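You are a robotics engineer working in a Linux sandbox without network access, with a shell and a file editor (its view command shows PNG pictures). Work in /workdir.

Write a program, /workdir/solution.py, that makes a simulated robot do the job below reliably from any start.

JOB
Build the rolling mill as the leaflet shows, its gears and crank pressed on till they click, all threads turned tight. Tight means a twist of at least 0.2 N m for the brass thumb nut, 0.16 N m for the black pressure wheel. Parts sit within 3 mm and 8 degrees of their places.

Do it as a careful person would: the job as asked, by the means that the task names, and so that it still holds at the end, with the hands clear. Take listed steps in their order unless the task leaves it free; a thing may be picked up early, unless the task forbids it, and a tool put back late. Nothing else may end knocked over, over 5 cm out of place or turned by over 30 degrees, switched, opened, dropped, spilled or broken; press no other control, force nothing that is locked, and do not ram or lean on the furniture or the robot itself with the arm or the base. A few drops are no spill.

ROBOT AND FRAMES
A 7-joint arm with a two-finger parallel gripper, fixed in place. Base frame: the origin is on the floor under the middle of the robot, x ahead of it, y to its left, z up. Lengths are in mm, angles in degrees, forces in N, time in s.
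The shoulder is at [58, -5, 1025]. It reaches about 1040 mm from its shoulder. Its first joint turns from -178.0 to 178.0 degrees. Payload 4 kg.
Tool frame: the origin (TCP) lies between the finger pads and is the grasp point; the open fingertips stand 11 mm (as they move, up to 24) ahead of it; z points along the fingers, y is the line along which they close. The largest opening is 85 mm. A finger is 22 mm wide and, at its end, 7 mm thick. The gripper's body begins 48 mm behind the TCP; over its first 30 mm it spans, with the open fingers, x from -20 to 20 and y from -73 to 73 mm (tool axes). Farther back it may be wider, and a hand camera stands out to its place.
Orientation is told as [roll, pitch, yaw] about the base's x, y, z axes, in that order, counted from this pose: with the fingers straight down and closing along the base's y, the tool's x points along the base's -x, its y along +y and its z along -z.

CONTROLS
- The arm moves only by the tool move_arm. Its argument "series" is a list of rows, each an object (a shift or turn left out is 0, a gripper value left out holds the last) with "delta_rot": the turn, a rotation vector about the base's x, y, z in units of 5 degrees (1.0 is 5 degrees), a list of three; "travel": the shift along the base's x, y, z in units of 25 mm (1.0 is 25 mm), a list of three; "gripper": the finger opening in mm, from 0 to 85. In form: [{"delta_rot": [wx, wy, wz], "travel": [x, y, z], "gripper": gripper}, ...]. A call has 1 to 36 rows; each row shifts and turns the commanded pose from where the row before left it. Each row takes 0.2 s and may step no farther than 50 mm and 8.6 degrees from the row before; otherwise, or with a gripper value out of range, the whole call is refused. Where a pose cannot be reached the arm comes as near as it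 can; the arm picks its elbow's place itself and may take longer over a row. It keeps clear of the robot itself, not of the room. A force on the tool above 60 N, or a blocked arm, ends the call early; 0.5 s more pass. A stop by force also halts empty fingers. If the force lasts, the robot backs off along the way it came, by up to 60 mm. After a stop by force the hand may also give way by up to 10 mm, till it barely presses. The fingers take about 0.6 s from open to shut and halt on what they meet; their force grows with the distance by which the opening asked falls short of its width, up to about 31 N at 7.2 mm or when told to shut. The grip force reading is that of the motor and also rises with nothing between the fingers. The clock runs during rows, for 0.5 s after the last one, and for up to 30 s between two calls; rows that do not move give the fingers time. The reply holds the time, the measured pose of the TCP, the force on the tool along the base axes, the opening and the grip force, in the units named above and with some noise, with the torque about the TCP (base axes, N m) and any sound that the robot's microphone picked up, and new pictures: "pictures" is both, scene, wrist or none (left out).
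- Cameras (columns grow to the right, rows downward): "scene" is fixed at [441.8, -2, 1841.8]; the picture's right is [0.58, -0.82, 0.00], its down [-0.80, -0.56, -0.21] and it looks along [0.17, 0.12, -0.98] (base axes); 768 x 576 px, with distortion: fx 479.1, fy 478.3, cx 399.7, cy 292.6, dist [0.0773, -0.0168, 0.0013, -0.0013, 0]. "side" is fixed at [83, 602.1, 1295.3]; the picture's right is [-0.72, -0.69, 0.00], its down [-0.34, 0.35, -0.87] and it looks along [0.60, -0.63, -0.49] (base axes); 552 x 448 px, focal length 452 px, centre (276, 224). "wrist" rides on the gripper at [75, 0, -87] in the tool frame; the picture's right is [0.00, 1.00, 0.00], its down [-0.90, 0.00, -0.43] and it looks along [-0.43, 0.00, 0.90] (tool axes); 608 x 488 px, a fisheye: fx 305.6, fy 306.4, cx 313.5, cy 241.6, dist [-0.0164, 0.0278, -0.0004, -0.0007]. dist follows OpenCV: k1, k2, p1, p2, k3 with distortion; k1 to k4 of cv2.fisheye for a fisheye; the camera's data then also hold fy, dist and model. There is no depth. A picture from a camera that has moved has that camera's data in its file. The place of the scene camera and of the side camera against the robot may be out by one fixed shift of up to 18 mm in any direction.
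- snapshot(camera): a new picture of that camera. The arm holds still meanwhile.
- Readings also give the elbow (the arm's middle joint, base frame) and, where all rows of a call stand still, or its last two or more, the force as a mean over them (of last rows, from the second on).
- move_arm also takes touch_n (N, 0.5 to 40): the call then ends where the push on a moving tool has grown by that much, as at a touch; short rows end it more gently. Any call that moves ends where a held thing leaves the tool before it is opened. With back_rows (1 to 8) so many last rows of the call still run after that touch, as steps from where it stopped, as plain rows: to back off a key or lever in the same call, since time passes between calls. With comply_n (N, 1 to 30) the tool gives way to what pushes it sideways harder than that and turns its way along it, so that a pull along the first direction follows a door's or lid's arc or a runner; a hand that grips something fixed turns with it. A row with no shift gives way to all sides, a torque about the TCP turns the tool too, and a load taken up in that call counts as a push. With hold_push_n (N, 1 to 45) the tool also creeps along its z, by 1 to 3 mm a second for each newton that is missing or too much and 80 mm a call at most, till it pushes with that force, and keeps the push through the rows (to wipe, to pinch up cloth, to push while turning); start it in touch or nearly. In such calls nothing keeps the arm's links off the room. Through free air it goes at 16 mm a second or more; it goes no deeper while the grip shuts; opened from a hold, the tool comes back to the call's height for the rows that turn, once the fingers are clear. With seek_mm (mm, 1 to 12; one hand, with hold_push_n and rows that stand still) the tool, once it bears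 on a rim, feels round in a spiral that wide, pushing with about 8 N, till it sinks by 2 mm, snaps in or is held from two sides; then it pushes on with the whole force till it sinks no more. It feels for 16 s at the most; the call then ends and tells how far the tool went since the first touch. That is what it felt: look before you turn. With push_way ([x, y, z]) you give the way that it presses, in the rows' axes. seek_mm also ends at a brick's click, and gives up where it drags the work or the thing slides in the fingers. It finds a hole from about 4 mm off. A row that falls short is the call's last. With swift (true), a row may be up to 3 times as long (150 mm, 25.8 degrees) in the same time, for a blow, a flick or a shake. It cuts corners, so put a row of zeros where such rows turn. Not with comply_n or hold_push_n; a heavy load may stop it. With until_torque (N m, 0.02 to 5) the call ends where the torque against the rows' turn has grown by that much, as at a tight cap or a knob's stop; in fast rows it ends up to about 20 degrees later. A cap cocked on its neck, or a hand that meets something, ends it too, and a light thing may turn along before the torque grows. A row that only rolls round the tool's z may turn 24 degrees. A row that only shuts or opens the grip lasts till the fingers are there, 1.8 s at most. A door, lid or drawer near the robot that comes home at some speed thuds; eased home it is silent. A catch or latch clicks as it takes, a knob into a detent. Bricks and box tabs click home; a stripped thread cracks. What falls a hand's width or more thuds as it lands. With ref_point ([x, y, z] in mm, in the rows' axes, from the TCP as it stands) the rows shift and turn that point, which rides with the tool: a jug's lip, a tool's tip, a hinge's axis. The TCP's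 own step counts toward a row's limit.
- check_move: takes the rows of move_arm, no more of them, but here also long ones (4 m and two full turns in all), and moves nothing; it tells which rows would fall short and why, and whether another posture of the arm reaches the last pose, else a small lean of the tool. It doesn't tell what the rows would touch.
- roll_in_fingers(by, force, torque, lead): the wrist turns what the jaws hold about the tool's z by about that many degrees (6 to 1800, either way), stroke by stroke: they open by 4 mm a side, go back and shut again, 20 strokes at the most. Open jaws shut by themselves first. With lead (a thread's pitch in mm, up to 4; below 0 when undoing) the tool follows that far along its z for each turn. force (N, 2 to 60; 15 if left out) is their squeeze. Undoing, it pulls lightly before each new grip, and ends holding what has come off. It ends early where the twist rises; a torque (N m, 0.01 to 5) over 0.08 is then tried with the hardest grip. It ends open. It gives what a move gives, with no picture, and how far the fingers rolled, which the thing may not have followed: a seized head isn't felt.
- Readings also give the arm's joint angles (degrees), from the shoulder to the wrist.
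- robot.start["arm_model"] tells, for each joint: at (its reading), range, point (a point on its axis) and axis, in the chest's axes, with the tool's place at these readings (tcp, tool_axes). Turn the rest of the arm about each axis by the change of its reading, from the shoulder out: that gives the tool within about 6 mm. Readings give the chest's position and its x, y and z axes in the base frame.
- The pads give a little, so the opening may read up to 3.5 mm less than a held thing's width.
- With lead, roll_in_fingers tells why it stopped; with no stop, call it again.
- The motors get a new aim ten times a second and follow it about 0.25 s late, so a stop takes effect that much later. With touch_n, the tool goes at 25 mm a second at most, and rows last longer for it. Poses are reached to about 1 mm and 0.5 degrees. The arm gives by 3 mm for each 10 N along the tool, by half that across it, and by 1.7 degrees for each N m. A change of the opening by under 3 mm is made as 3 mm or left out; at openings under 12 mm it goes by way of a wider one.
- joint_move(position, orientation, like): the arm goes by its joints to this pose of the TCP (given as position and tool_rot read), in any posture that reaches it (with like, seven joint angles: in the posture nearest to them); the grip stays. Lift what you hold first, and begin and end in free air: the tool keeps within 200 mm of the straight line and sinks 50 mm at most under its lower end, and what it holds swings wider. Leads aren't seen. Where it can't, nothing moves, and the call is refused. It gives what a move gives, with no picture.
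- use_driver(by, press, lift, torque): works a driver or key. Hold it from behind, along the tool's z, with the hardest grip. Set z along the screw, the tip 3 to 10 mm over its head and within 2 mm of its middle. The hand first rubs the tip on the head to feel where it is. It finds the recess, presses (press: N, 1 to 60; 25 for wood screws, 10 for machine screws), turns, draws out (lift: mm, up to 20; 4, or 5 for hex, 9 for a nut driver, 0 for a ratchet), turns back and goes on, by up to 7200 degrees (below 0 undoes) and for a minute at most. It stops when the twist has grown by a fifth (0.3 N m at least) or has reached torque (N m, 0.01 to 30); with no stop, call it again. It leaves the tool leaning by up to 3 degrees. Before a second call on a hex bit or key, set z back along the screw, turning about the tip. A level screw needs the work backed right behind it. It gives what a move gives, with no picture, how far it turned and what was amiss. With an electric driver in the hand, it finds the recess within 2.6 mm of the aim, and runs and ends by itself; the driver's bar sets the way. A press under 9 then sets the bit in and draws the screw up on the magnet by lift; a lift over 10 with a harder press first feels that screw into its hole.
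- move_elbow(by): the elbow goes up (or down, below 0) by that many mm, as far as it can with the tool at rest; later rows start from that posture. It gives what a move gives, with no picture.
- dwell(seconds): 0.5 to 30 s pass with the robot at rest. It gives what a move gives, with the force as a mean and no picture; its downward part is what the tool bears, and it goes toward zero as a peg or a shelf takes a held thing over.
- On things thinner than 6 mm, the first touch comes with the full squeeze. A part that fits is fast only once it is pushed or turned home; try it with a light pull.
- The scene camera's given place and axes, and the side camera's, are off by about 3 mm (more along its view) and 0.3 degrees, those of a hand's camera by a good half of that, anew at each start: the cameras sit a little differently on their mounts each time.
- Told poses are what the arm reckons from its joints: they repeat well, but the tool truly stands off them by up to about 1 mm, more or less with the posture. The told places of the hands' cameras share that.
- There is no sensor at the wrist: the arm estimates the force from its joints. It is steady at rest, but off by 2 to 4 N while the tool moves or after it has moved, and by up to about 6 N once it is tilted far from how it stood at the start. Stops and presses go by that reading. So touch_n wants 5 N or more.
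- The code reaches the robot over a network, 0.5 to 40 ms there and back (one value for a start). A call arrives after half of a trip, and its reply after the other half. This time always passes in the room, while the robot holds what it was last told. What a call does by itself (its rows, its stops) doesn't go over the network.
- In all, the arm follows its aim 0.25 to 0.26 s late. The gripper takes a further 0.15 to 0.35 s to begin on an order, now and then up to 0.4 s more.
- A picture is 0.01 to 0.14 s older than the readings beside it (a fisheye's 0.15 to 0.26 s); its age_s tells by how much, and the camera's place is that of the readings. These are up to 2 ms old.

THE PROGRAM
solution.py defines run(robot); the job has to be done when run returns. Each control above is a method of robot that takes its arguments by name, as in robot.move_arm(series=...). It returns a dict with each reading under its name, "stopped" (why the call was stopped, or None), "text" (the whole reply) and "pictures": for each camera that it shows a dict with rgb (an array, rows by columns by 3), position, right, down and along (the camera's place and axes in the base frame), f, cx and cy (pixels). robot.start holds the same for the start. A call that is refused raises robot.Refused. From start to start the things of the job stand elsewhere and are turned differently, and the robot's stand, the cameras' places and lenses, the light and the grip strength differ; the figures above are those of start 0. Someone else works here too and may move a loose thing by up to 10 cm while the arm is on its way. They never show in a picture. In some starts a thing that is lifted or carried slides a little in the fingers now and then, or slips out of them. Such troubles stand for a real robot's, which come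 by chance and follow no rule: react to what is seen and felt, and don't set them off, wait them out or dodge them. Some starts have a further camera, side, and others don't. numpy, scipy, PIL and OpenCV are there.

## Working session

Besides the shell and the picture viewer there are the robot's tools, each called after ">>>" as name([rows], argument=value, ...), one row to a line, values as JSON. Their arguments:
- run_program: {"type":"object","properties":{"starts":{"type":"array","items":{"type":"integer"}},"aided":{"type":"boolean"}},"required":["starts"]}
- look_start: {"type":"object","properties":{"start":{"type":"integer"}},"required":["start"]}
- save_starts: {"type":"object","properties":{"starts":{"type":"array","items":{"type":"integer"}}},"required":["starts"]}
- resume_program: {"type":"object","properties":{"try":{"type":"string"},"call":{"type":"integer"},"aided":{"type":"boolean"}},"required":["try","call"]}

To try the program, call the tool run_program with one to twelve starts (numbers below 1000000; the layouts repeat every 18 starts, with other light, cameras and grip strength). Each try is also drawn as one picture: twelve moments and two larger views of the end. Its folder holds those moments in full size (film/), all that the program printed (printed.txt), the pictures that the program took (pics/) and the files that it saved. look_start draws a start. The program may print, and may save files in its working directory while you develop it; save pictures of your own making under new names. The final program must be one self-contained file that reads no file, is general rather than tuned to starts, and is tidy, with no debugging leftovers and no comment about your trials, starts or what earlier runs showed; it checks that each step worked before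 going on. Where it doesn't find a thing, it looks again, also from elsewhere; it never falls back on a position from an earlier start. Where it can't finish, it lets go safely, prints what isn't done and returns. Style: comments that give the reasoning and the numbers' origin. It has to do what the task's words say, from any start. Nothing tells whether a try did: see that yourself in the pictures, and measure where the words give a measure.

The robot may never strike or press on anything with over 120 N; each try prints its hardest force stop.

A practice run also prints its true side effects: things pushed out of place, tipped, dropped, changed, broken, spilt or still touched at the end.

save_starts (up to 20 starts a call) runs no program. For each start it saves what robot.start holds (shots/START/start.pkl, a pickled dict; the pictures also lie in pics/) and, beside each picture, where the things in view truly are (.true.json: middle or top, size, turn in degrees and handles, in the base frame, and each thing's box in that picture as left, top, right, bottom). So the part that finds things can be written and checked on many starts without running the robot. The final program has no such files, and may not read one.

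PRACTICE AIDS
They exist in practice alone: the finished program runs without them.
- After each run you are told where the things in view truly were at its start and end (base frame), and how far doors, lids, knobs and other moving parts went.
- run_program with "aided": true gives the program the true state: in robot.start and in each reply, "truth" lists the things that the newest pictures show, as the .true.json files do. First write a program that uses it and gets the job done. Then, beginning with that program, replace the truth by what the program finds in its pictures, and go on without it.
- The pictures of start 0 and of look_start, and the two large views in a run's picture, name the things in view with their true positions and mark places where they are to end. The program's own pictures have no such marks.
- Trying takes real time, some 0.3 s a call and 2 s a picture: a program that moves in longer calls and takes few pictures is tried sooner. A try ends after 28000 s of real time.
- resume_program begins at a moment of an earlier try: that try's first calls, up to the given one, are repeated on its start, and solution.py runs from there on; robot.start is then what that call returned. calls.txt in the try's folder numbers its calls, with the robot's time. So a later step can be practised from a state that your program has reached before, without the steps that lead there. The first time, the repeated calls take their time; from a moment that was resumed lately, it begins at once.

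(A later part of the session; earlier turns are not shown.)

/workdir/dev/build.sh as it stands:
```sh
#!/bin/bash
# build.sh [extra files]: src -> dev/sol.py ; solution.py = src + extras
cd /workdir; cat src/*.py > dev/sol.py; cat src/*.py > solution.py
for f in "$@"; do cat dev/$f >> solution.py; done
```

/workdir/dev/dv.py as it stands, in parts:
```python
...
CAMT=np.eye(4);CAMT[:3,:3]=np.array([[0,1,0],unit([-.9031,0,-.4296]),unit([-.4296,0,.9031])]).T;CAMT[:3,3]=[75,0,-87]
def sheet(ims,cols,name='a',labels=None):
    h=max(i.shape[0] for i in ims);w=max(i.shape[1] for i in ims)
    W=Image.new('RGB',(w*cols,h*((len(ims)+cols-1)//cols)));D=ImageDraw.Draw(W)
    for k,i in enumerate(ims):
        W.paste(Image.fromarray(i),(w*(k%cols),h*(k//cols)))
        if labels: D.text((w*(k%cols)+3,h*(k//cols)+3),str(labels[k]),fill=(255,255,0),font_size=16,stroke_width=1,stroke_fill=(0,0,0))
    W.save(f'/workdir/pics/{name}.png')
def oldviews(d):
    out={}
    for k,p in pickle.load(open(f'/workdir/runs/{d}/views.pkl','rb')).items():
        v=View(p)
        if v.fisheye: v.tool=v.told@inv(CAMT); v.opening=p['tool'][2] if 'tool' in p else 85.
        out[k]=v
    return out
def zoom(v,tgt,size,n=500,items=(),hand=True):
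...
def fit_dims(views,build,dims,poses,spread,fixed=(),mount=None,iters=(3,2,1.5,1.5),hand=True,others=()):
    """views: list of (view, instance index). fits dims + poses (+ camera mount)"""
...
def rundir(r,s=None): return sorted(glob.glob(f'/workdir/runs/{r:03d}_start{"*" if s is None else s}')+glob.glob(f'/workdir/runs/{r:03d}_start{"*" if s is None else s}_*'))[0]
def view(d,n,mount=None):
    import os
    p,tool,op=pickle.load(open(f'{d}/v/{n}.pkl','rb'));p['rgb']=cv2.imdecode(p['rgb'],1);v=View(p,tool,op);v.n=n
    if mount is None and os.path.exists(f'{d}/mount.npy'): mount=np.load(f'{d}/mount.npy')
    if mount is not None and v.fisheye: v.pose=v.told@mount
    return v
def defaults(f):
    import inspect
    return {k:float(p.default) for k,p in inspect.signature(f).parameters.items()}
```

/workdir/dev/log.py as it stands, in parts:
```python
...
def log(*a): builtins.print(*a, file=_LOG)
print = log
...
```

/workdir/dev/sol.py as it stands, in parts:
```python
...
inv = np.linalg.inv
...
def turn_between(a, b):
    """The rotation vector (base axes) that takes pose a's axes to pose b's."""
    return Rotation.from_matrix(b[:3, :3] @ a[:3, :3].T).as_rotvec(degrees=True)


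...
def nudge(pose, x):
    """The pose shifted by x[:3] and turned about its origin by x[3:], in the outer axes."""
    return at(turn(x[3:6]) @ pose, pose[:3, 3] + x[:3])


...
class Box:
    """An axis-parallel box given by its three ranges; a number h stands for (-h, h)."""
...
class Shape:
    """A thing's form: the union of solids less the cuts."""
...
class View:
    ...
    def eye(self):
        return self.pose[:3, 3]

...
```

View /workdir/pics/a.png

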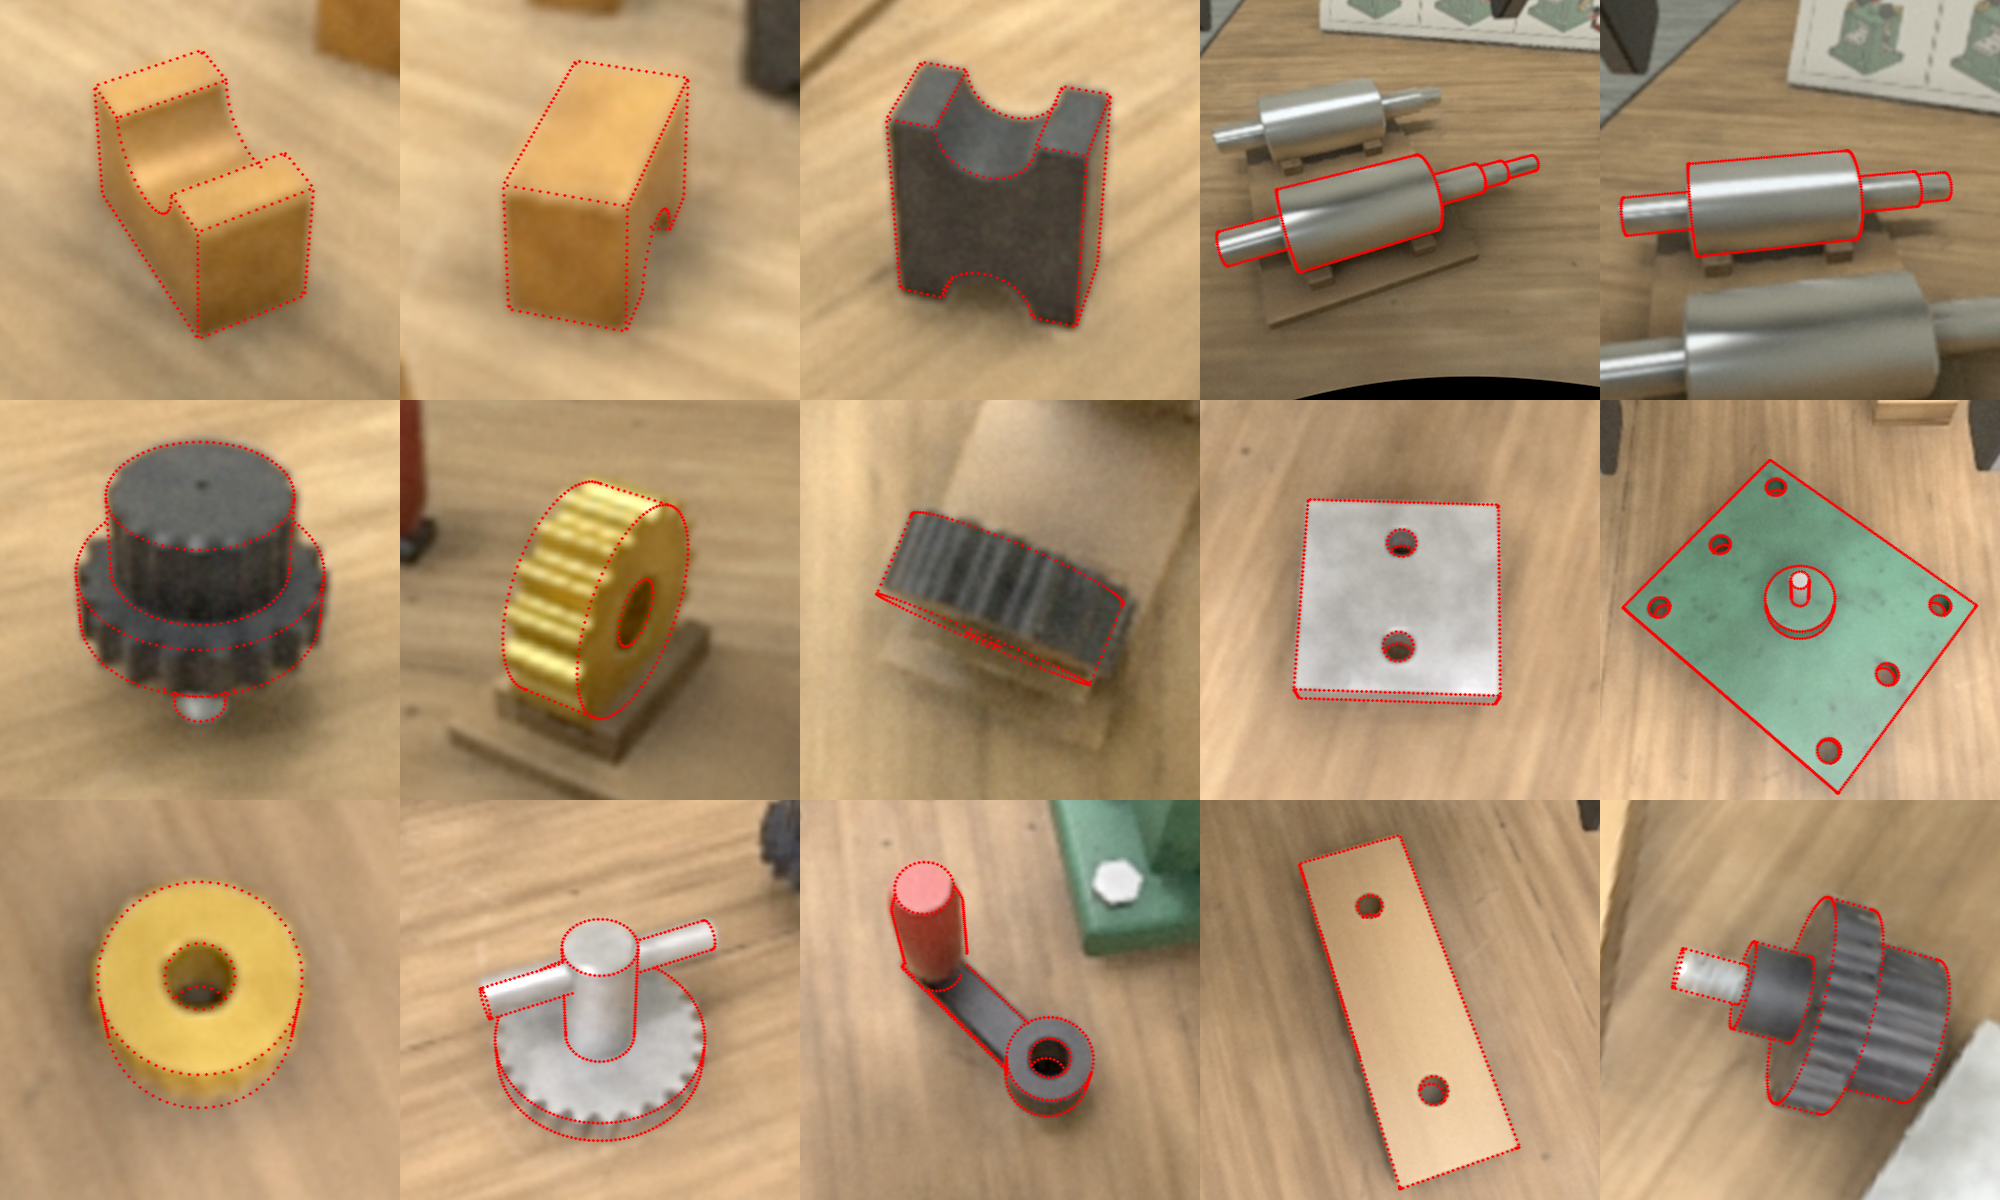

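```bash
cd /workdir/dev
cat > t.py <<'E'
from dims import *
V=oldviews('005_start0');A=[view(rundir(8,12),n) for n in range(1,18)];B=[view(rundir(8,16),n) for n in range(1,12)]
def pad(g=42.5,x0=11,x1=11,tip=11.2,o=0,T=7,back=26.3): return Shape([Box((-x0,x1),(o+s*g,o+s*(g+T)),(-back,tip)) for s in (-1,1)],step=1)
ims=[]
for vs,m in (([V[k] for k in ('F45','sp0','sp70','wheel20','gears45','rol50')],[-0.45,-0.15,-1.91,-0.13,0.13,-0.11]),(A[5:],[0.72,-0.91,-0.85,-0.13,0.2,0.12]),(B[3:],[-0.11,0.91,-2.96,-0.13,0.11,0.01])):
    for v in vs:
        if v is vs[0] or v is vs[1]: print((inv(v.tool)@v.told)[:3,3],turn_between(inv(v.tool)@v.told,CAMT))
        v.pose=CAMT@nudge(np.eye(4),np.array(m))
    d,p,_=fit_dims([(v,0) for v in vs],pad,defaults(pad),[np.eye(4)],[0]*6,hand=False,iters=(4,3,2,1.5))
    ims+=[zoom(vs[1],np.array([0,s*44,-5.]),60,330,[(pad(**d),p[0])],hand=False) for s in (-1,1)]
sheet(ims,6)
E
python3 t.py
```

```text
[ 75.  -0. -87.] [ 0. -0.  0.]
[ 75.   0. -87.] [-0. -0. -0.]
g=42.94(±0.4), x0=11.44(±0.7), x1=12.27(±0.5), tip=11.38(±0.9), o=-0.08, T=5.26, back=25.99(±0.5) | score 0.71 rms 0.22
  pose [0. 0. 0.] yaw 0.00 [0. 0. 1.]
[ 75.66  -0.74 -87.26] [-0.06  0.08  0.03]
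[ 75.03   0.51 -86.88] [0.04 0.02 0.06]
g=42.92(±0.4), x0=11.03(±0.7), x1=12.87(±0.5), tip=11.78(±0.9), o=0.05, T=5.16, back=25.70(±0.5) | score 0.73 rms 0.24
  pose [0. 0. 0.] yaw 0.00 [0. 0. 1.]
[ 75.48  -0.18 -87.46] [0.13 0.02 0.04]
[ 75.19   0.71 -86.82] [-0.07  0.15  0.1 ]
g=43.56(±0.4), x0=12.11(±0.7), x1=12.26(±0.5), tip=11.08(±0.9), o=-0.23, T=5.18, back=27.01(±0.5) | score 0.73 rms 0.22
  pose [0. 0. 0.] yaw 0.00 [0. 0. 1.]
```

View /workdir/pics/a.png

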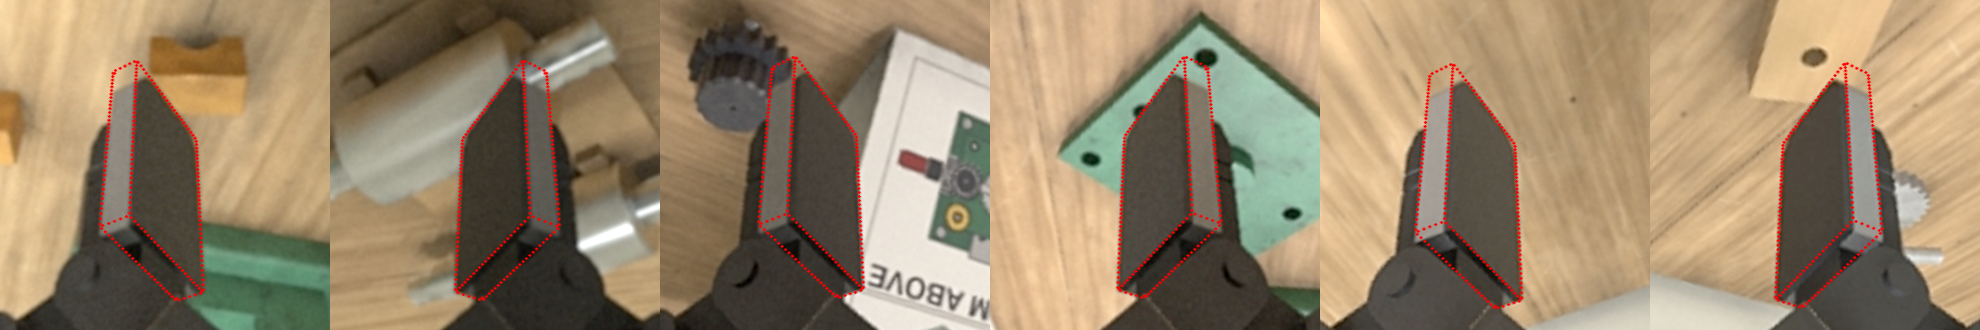

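```bash
cd /workdir; ls; ls dev src runs; wc -l src/*.py dev/*.py
```

```text
dev
pics
runs
shots
solution.py
src
start0
dev:
base.py
build.sh
dims.py
dv.py
e1.py
e2.py
e3.py
e4.py
log.py
sol.py
t.py
t2.py
vw.py

runs:
001_start0
003_start0
004_start0
005_start0
007_start1
007_start10
007_start11
007_start13
007_start17
007_start9
008_start12
008_start16
009_start12
009_start16

src:
00_head.py
10_geom.py
20_shapes.py
30_view.py
40_arm.py
    8 src/00_head.py
  177 src/10_geom.py
   35 src/20_shapes.py
  153 src/30_view.py
  133 src/40_arm.py
   81 dev/base.py
   32 dev/dims.py
   76 dev/dv.py
   12 dev/e1.py
   28 dev/e2.py
   17 dev/e3.py
   21 dev/e4.py
   32 dev/log.py
  506 dev/sol.py
   11 dev/t.py
    4 dev/t2.py
   23 dev/vw.py
 1349 total
```

```bash
cd /workdir; cat src/00_head.py src/10_geom.py src/20_shapes.py
```

```text
"""Builds the rolling mill of the leaflet."""
import itertools
import re

import cv2
import numpy as np
from scipy import ndimage
from scipy.spatial.transform import Rotation

# ---------------------------------------------------------------- geometry
# A pose is a 4 x 4 matrix; lengths are in mm and angles in degrees.

X, Y, Z = np.eye(3)
inv = np.linalg.inv


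def norm(v):
    return np.linalg.norm(v, axis=-1)


def unit(v):
    v = np.asarray(v, float)
    return v / (np.linalg.norm(v, axis=-1, keepdims=True) + 1e-12)


def wrap(angle, period=360.0):
    return (angle + period / 2) % period - period / 2


def shift(*v):
    pose = np.eye(4)
    pose[:3, 3] = np.ravel(v)
    return pose


def turn(axis, angle=1.0):
    pose = np.eye(4)
    pose[:3, :3] = cv2.Rodrigues(np.radians(angle) * np.asarray(axis, float))[0]
    return pose


def apply(pose, points):
    return np.asarray(points, float) @ pose[:3, :3].T + pose[:3, 3]


def at(pose, point):
    """The same orientation at another place."""
    pose = pose.copy()
    pose[:3, 3] = point
    return pose


def turn_between(a, b):
    """The rotation vector (base axes) that takes pose a's axes to pose b's."""
    return Rotation.from_matrix(b[:3, :3] @ a[:3, :3].T).as_rotvec(degrees=True)


def heading(v):
    return np.degrees(np.arctan2(v[1], v[0]))


def angle_between(a, b):
    return np.degrees(np.arccos(np.clip(unit(a) @ unit(b), -1, 1)))


def nudge(pose, x):
    """The pose shifted by x[:3] and turned about its origin by x[3:], in the outer axes."""
    return at(turn(x[3:6]) @ pose, pose[:3, 3] + x[:3])


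def between(a, b, part):
    return nudge(a, part * np.r_[b[:3, 3] - a[:3, 3], turn_between(a, b)])


def spaced(lo, hi, step):
    count = max(1, int(round(abs(hi - lo) / step)))
    return lo + (hi - lo) * (np.arange(count) + 0.5) / count


class Box:
    """An axis-parallel box given by its three ranges; a number h stands for (-h, h)."""

    def __init__(self, *ranges):
        self.lo, self.hi = np.array([sorted(r) if np.ndim(r) else (-r, r) for r in ranges], float).T

    def distance(self, points):
        q = np.abs(points - (self.lo + self.hi) / 2) - (self.hi - self.lo) / 2
        return np.maximum(np.maximum(q[..., 0], q[..., 1]), q[..., 2])

    def edges(self, step):
        """Rows of a point on an edge and the edge's direction there."""
        rows = []
        for i, j, k in ((0, 1, 2), (1, 2, 0), (2, 0, 1)):
            along = spaced(self.lo[i], self.hi[i], step)
            for a, b in itertools.product((self.lo, self.hi), repeat=2):
                row = np.zeros((len(along), 6))
                row[:, i], row[:, j], row[:, k], row[:, 3 + i] = along, a[j], b[k], 1
                rows.append(row)
        return rows

    def outline(self, eye, step):
        return []


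class Round:
    """A cylinder or cone about a line through centre, along a coordinate axis from lo to hi."""

    def __init__(self, axis, lo, hi, radius, end_radius=None, centre=(0, 0, 0)):
        self.axis, self.centre, self.ends = axis, np.array(centre, float), (lo, hi)
        self.radii = (radius, radius if end_radius is None else end_radius)

    def distance(self, points):
        i = int(np.argmax(self.axis))
        q = points - self.centre
        h, r = q[..., i], np.hypot(q[..., i - 1], q[..., i - 2])
        return np.maximum(np.maximum(self.ends[0] - h, h - self.ends[1]),
                          r - np.interp(h, self.ends, self.radii))

    def edges(self, step):
        rows = []
        a, b = np.roll(self.axis, 1), np.roll(self.axis, 2)
        for h, r in zip(self.ends, self.radii):
            t = spaced(0, 2 * np.pi, min(step / r, 0.5))[:, None]
            out = np.cos(t) * a + np.sin(t) * b
            rows.append(np.hstack([self.centre + h * self.axis + r * out, np.cross(self.axis, out)]))
        return rows

    def line(self, out, step):
        """The straight line on the mantle that lies in the direction out."""
        h = spaced(*self.ends, step)[:, None]
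        way = unit(np.diff(self.ends) * self.axis + np.diff(self.radii) * out)
        points = self.centre + h * self.axis + np.interp(h, self.ends, self.radii) * out
        return np.hstack([points, np.broadcast_to(way, points.shape)])

    def outline(self, eye, step):
        q = eye - self.centre
        q = q - (q @ self.axis) * self.axis
        c = min(1.0, np.mean(self.radii) / (norm(q) + 1e-9))
        side = np.sqrt(1 - c * c) * np.cross(self.axis, unit(q))
        return [self.line(c * unit(q) + s * side, step) for s in (-1, 1)]


class Shape:
    """A thing's form: the union of solids less the cuts."""

    def __init__(self, solids, cuts=(), step=1.5):
        self.solids, self.cuts, self.step = list(solids), list(cuts), step
        rows = [e for piece in self.solids + self.cuts for e in piece.edges(step)]
        rows += [cut.line(s * np.roll(cut.axis, 1), step)
                 for cut in self.cuts if isinstance(cut, Round) for s in (-1, 1)]
        rows = np.vstack(rows)
        # A true edge has neither none, half nor all of a small ring round it in the material.
        a = unit(np.cross(rows[:, 3:], np.eye(3)[np.argmin(np.abs(rows[:, 3:]), 1)]))
        b = np.cross(rows[:, 3:], a)
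        filled = sum(self.distance(rows[:, :3] + 0.2 * (np.cos(t) * a + np.sin(t) * b)) < 0
                     for t in spaced(0, 2 * np.pi, np.pi / 4))
        self.edges = rows[filled % 4 != 0]
        self.points = self.edges[:, :3]
        self.lo, self.hi = self.points.min(0), self.points.max(0)
        self.middle = (self.lo + self.hi) / 2
        self.radius = norm(self.points - self.middle).max()

    def distance(self, points):
        """Below 0 inside; outside, never more than the true distance."""
        d = np.minimum.reduce([solid.distance(points) for solid in self.solids])
        return np.maximum.reduce([d] + [-cut.distance(points) + 0.01 for cut in self.cuts])

    def hides(self, points, eye):
        """Which of the points the shape hides from the eye (all in its own axes)."""
        way = unit(eye - points)
        end = np.minimum(norm(eye - points) - 25, norm(points - self.middle) + self.radius)
        gone = np.full(len(points), 0.8)
        hidden = np.zeros(len(points), bool)
        live = np.arange(len(points))
        while len(live):
            d = self.distance(points[live] + gone[live, None] * way[live])
            hidden[live] = d < -0.1
            gone[live] += np.maximum(d, 0.7 + 0.1 * gone[live])
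            live = live[~hidden[live] & (gone[live] < end[live])]
        return hidden

    def seen_edges(self, eye):
        rows = np.vstack([self.edges] + [e for s in self.solids for e in s.outline(eye, self.step)])
        rows = rows[self.distance(rows[:, :3]) > -0.1]
        return rows[~self.hides(rows[:, :3], eye)]


# ---------------------------------------------------------------- the hand

def tip_reach(opening):
    """How far the fingertips stand ahead of the TCP: they swing on links 57.5 mm long."""
    return np.sqrt(57.5 ** 2 - (opening / 2 - 5.7) ** 2) - 33


def pads(opening):
    tip = tip_reach(opening)
    return [Box(11, (s * opening / 2, s * (opening / 2 + 7)), (tip - 37.5, tip)) for s in (-1, 1)]


HANDS = {}


def hand_shape(opening, margin=0.0):
    """The gripper, wrist and camera in tool axes, from the data sheet and side views."""
    key = round(opening), margin
    if key not in HANDS:
        half, tip = key[0] / 2, tip_reach(key[0])
        boxes = pads(key[0])
        for s in (-1, 1):
            boxes += [Box(8, (s * half, s * (half + 12)), (tip - 38, tip - 4)),
                      Box(13.5, (s * (half + 1), s * (half + 18)), (tip - 45, tip - 31)),
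                      Box(19.5, (s * (half + 1), s * (half + 32)), (tip - 58, tip - 38)),
                      Box(19.5, (0, s * (half / 2 + 52)), (-72, min(tip - 58, -47)))]
        boxes += [Box(20, 73, (-95, -62)), Box(31, 42, (-100, -66)),
                  Box((62, 100), 15, (-118, -82)), Box((-62, -30), 20, (-125, -85)),
                  Box((30, 85), 46, (-172, -140))]
        for box in boxes:
            box.lo, box.hi = box.lo - margin, box.hi + margin
        HANDS[key] = Shape(boxes + [Round(Z, -350, -92, 40)], step=5)
    return HANDS[key]
```

```bash
cd /workdir; cat src/30_view.py src/40_arm.py
```

```text
# ---------------------------------------------------------------- pictures

class View:
    """One picture with its camera. For the hand's camera also the tool's pose and opening."""

    def __init__(self, picture, tool=None, opening=None):
        self.rgb = np.ascontiguousarray(picture["rgb"])
        self.f = np.array([picture["f"], picture.get("fy", picture["f"])])
        self.centre = np.array([picture["cx"], picture["cy"]])
        self.dist = np.array(picture.get("dist", np.zeros(5)), float)
        self.fisheye = picture.get("model") == "fisheye"
        self.told = shift(picture["position"])
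        axes = np.array([picture["right"], picture["down"], picture["along"]]).T
        self.told[:3, :3] = Rotation.from_matrix(axes).as_matrix()
        self.pose, self.tool, self.opening = self.told, tool, opening
        # The root evens out light and shade, so that edges count alike in both.
        soft = cv2.GaussianBlur(self.rgb.astype(np.float32), (0, 0), 0.7)
        self.image = np.sqrt((soft + 6) / np.percentile(soft, 70)).astype(np.float32)

    @property
    def eye(self):
        return self.pose[:3, 3]

    def lens(self, q):
        """The pixels of points given in the camera's axes (OpenCV's two lens models)."""
        x, y, z, k = q[..., 0], q[..., 1], q[..., 2], self.dist
        if self.fisheye:
            r = np.hypot(x, y) + 1e-9
            t = np.arctan2(r, z)
            t2 = t * t
            gain = t * (1 + t2 * (k[0] + t2 * (k[1] + t2 * (k[2] + t2 * k[3])))) / r
            u, v = x * gain, y * gain
        else:
            x, y = x / np.maximum(z, 1), y / np.maximum(z, 1)
            r2 = np.minimum(x * x + y * y, 1.5)
            gain = 1 + r2 * (k[0] + r2 * (k[1] + r2 * k[4]))
            u = x * gain + 2 * k[2] * x * y + k[3] * (r2 + 2 * x * x)
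            v = y * gain + 2 * k[3] * x * y + k[2] * (r2 + 2 * y * y)
        return np.stack([u, v], -1) * self.f + self.centre

    def project(self, points):
        return self.lens(apply(inv(self.pose), points))

    def rays(self, pixels):
        matrix = np.array([[self.f[0], 0, self.centre[0]], [0, self.f[1], self.centre[1]], [0, 0, 1]])
        undo = cv2.fisheye.undistortPoints if self.fisheye else cv2.undistortPoints
        flat = undo(np.array(pixels, float).reshape(-1, 1, 2), matrix, self.dist)[:, 0]
        rays = unit(np.c_[flat, np.ones(len(flat))] @ self.pose[:3, :3].T)
        return rays.reshape(np.shape(pixels)[:-1] + (3,))

    def on_level(self, pixels, z):
        rays = self.rays(pixels)
        return self.eye + rays * (z - self.eye[2]) / rays[..., 2:]

    def within(self, pixels, border=4):
        size = np.array(self.rgb.shape[1::-1])
        inside = ((pixels > border) & (pixels < size - 1 - border)).all(-1)
        # The fisheye's corners are black.
        return inside & (norm((pixels - self.centre) / self.f) < 1.1) if self.fisheye else inside

    def hand_hides(self, points):
        if self.tool is None:
            return np.zeros(len(points), bool)
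        back = inv(self.tool)
        return hand_shape(self.opening, 1.0).hides(apply(back, points), apply(back, self.eye))


def sample(image, pixels):
    """The image's values at pixels of any array shape."""
    flat = np.asarray(pixels, np.float32).reshape(-1, 2)
    # OpenCV takes maps of under 32768 a side.
    grid = np.resize(flat, (len(flat) // 1024 + 1, 1024, 2))
    values = cv2.remap(image, grid, None, cv2.INTER_LINEAR, borderMode=cv2.BORDER_REPLICATE)
    return values.reshape((-1,) + image.shape[2:])[:len(flat)].reshape(pixels.shape[:-1] + image.shape[2:])


def visible_edges(view, shape, pose, others=(), hand=True):
    """The edge rows (own axes) of a shape that neither it, the hand nor the others hide."""
    rows = shape.seen_edges(apply(inv(pose), view.eye))
    rows = rows[view.within(view.project(apply(pose, rows[:, :3])))]
    if hand:
        rows = rows[~view.hand_hides(apply(pose, rows[:, :3]))]
    for other, place in others:
        back = inv(place)
        rows = rows[~other.hides(apply(back @ pose, rows[:, :3]), apply(back, view.eye))]
    return rows


def edge_pixels(view, rows, local):
    """Pixels and pixel normals of edge rows, given the shape's pose in the camera's axes."""
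    pixels = view.lens(apply(local, rows[:, :3]))
    way = unit(view.lens(apply(local, rows[:, :3] + 0.2 * rows[:, 3:])) - pixels)
    return pixels, way[:, ::-1] * [1, -1]


def nearest_edges(view, pixels, normals, reach):
    """How far along each normal the picture's edge lies (px), and how clear it is (0 to 1)."""
    steps = np.arange(-reach - 1.5, reach + 1.6, 0.5)
    line = pixels[:, None] + steps[:, None] * normals[:, None]
    side = (normals[:, ::-1] * [1, -1])[:, None]
    left, mid, right = (sample(view.image, line + s * side) for s in (-1, 0, 1))
    profile = (left + mid + right) / 3
    # An edge that crosses the line aslant belongs to something else.
    slope = norm(profile[:, 2:] - profile[:, :-2])
    clear = slope - 0.5 * norm(left - right)[:, 1:-1]
    a, b, c = slope[:, :-2], slope[:, 1:-1], slope[:, 2:]
    # Wood grain and sensor noise stay under a slope of 0.015; a part's edges have 0.03 and more.
    strength = np.clip(clear[:, 1:-1] - 0.012, 0, None) * ((b >= a) & (b > c))
    best = np.argmax(np.sqrt(strength) * np.exp(-(steps[2:-2] / reach) ** 2), 1)
    pick = np.arange(len(best)), best
    offset = steps[2:-2][best] + 0.25 * (a - c)[pick] / np.minimum((a - 2 * b + c)[pick], -1e-6)
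    return np.clip(offset, -reach - 1, reach + 1), np.minimum(strength[pick] / 0.03, 1)


def fit_edges(terms, spread, reaches=(4, 3, 2, 1.5, 1.5), start=None):
    """The parameters that lay model edges on the pictures' edges, and the share that then match.

    Each term is (view, edge rows, function from the parameters to the pose in the camera's axes).
    spread tells how far each parameter is expected to be from 0; one with 0 stays fixed.
    """
    spread = np.asarray(spread, float)
    free = np.flatnonzero(spread)
    x = np.zeros(len(spread)) if start is None else np.array(start, float)
    terms = [term for term in terms if len(term[1]) >= 8]
    if not terms:
        return x, 0.0
    for reach in reaches:
        slopes, misses, weights = [], [], []
        for view, rows, local in terms:
            pixels, normals = edge_pixels(view, rows, local(x))
            miss, weight = nearest_edges(view, pixels, normals, reach)
            moved = [view.lens(apply(local(x + 0.01 * e), rows[:, :3])) for e in np.eye(len(x))[free]]
            slopes.append(((np.reshape(moved, (-1,) + pixels.shape) - pixels) * normals).sum(2).T / 0.01)
            misses.append(miss)
            weights.append(weight)
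        slope, miss, weight = np.vstack(slopes), np.hstack(misses), np.hstack(weights)
        step, prior = np.zeros(len(free)), 1 / spread[free] ** 2
        for _ in range(5):
            w = weight / (1 + ((miss - slope @ step) / (0.35 * reach)) ** 2)
            step = np.linalg.solve(slope.T @ (w[:, None] * slope) + np.diag(prior),
                                   slope.T @ (w * miss) - prior * x[free])
        x[free] += step
    return x, float(np.mean(weight * (np.abs(miss - slope @ step) < 1)))


def fit_pose(views, shape, pose, spread, others=(), reaches=(4, 3, 2, 1.5, 1.5)):
    """A shape's pose refined in the views (spread as for nudge), and the share of matched edges."""
    terms = [(view, visible_edges(view, shape, pose, others),
              lambda x, back=inv(view.pose): back @ nudge(pose, x)) for view in views]
    x, score = fit_edges(terms, spread, reaches)
    return nudge(pose, x), score


# ---------------------------------------------------------------- the arm

FINGERS_DOWN = np.diag([-1.0, 1.0, -1.0, 1.0])


class Trouble(Exception):
    """A step did not go as it should."""


def lean_to(way):
    """The least turn that takes straight down to the given direction."""
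    return turn(unit(np.cross(-Z, way)), angle_between(-Z, way))


class Arm:
    """The robot's controls in terms of poses, with a model of what the arm can reach."""

    def __init__(self, robot):
        self.robot = robot
        start, model = robot.start, robot.start["arm_model"]
        joints = np.array(model["point"])
        self.shoulder = np.array(start["chest position"]) + [joints[0][0], joints[0][1], joints[1][2]]
        self.upper, self.fore = norm(joints[3] - joints[1]), norm(joints[5] - joints[3])
        self.hand = norm(model["tcp"] - joints[5])
        self.mount = np.eye(4)      # how the hand's camera sits off its told place
        self.sounds = []
        self.read(start)
        self.aim, self.readings = self.pose.copy(), 1

    def read(self, reply):
        self.reply, self.opening = reply, reply["opening"]
        self.pose = shift(reply["position"])
        self.pose[:3, :3] = Rotation.from_euler("xyz", reply["tool_rot"], degrees=True).as_matrix()
        self.pose = self.pose @ FINGERS_DOWN
        self.force = np.array(reply.get("mean force", reply["wrist_force"]), float)
        self.sounds += re.findall("click|thud|crack", reply["text"])
        return reply

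    @property
    def place(self):
        return self.pose[:3, 3]

    def posture(self, pose):
        """With the elbow up: the wrist's distance from the shoulder, its bend and its roll."""
        line = pose[:3, 3] - self.hand * pose[:3, 2] - self.shoulder
        span = norm(line)
        side = unit([-line[1], line[0], 0])
        cosine = np.clip((self.upper ** 2 + span ** 2 - self.fore ** 2) / (2 * self.upper * span), -1, 1)
        elbow = self.upper / span * (cosine * line + np.sqrt(1 - cosine ** 2) * np.cross(line, side))
        fore = unit(line - elbow)
        # Where the fingers point above the forearm's line, the wrist bends the other way.
        way = 1 if np.cross(fore, pose[:3, 2]) @ side > 0 else -1
        return span, angle_between(fore, pose[:3, 2]), heading(way * fore @ pose[:3, :3])

    def strain(self, pose):
        """0 for a comfortable pose, rising toward the joints' ends, infinite beyond them.

        Past 130 degrees of roll the arm swings its elbow out sideways, so that is avoided.
        """
        span, bend, roll = self.posture(pose)
        slack = self.upper + self.fore - span
        if slack < 4 or span < 270 or bend > 113 or abs(roll) > 150:
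            return np.inf
        return (max(0, 25 - slack) / 10 + max(0, bend - 100) / 10 + max(0, abs(roll) - 120) / 8)

    def facing(self, point):
        return heading(np.asarray(point)[:2] - self.shoulder[:2])

    def stance(self, point, lean=0.0, spin=0.0):
        """A tool pose: the fingers lean away from the robot; at spin 0 the camera is beyond them."""
        return (shift(point) @ turn(Z, self.facing(point)) @ turn(Y, -lean)
                @ turn(Z, 180 + spin) @ FINGERS_DOWN)

    def spin(self, pose):
        """The tool's turn about its z, counted so that it has no jump within the wrist's range."""
        yaw = heading((inv(lean_to(pose[:3, 2])) @ pose)[:3, 0])
        wrist = self.facing(pose[:3, 3] - self.hand * pose[:3, 2])
        return wrist + wrap(yaw - wrist)

    def sweep(self, a, b):
        """Poses along the straight way from a to b that keep the wrist's roll off its stop."""
        spins = self.spin(a), self.spin(b)
        swing = abs(spins[1] - spins[0]) + angle_between(a[:3, 2], b[:3, 2])
        count = int(max(norm(b[:3, 3] - a[:3, 3]) / 44, swing / 8)) + 1
        poses = []
        for part in np.arange(1, count + 1) / count:
            mix = (1 - part) * a + part * b
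            poses.append(shift(mix[:3, 3]) @ lean_to(mix[:3, 2])
                         @ turn(Z, 180 + np.interp(part, (0, 1), spins)) @ FINGERS_DOWN)
        return poses

    def move(self, *poses, grip=None, pace=45.0, rest=0, **options):
        """Goes through the poses in straight lines, pace mm a row. Returns why it stopped, or None."""
        rows, last = [], self.aim
        for pose in poses or [self.aim]:
            way, rot = pose[:3, 3] - last[:3, 3], turn_between(last, pose)
            count = int(max(norm(way) / pace, norm(rot) / 8.4)) + 1
            rows += [{"travel": (way / count / 25).tolist(), "delta_rot": (rot / count / 5).tolist()}
                     for _ in range(count)]
            last = pose
        rows += [{"travel": [0, 0, 0]} for _ in range(rest)]
        if grip is not None:
            rows[0]["gripper"] = float(np.clip(grip, 0, 85))
        moved = norm(last[:3, 3] - self.aim[:3, 3]) > 1.5
        for first in range(0, len(rows), 36):
            reply = self.read(self.robot.move_arm(series=rows[first:first + 36], **options))
            stopped = reply["stopped"] or ("out of reach" if "out of reach" in reply["text"] else None)
            if stopped or "hold_push_n" in options:
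                self.lose_aim()
                return stopped
        # The tool lands about 0.3 mm off the commanded pose, which is not told: a running mean
        # of the readings since the last stop finds it.
        self.aim = last.copy()
        if moved and not options:
            self.readings += 1
            self.aim = between(self.aim, self.pose, 1 / min(self.readings, 6))
        return None

    def lose_aim(self):
        self.aim, self.readings = self.pose.copy(), 0

    def go(self, *poses, **options):
        """A move through free air."""
        stopped = self.move(*poses, **options)
        if stopped:
            raise Trouble(f"a move ended early: {stopped}")

    def look(self):
        view = View(self.robot.snapshot(camera="wrist")["pictures"]["wrist"], self.pose, self.opening)
        view.pose = view.told @ self.mount
        return view
```

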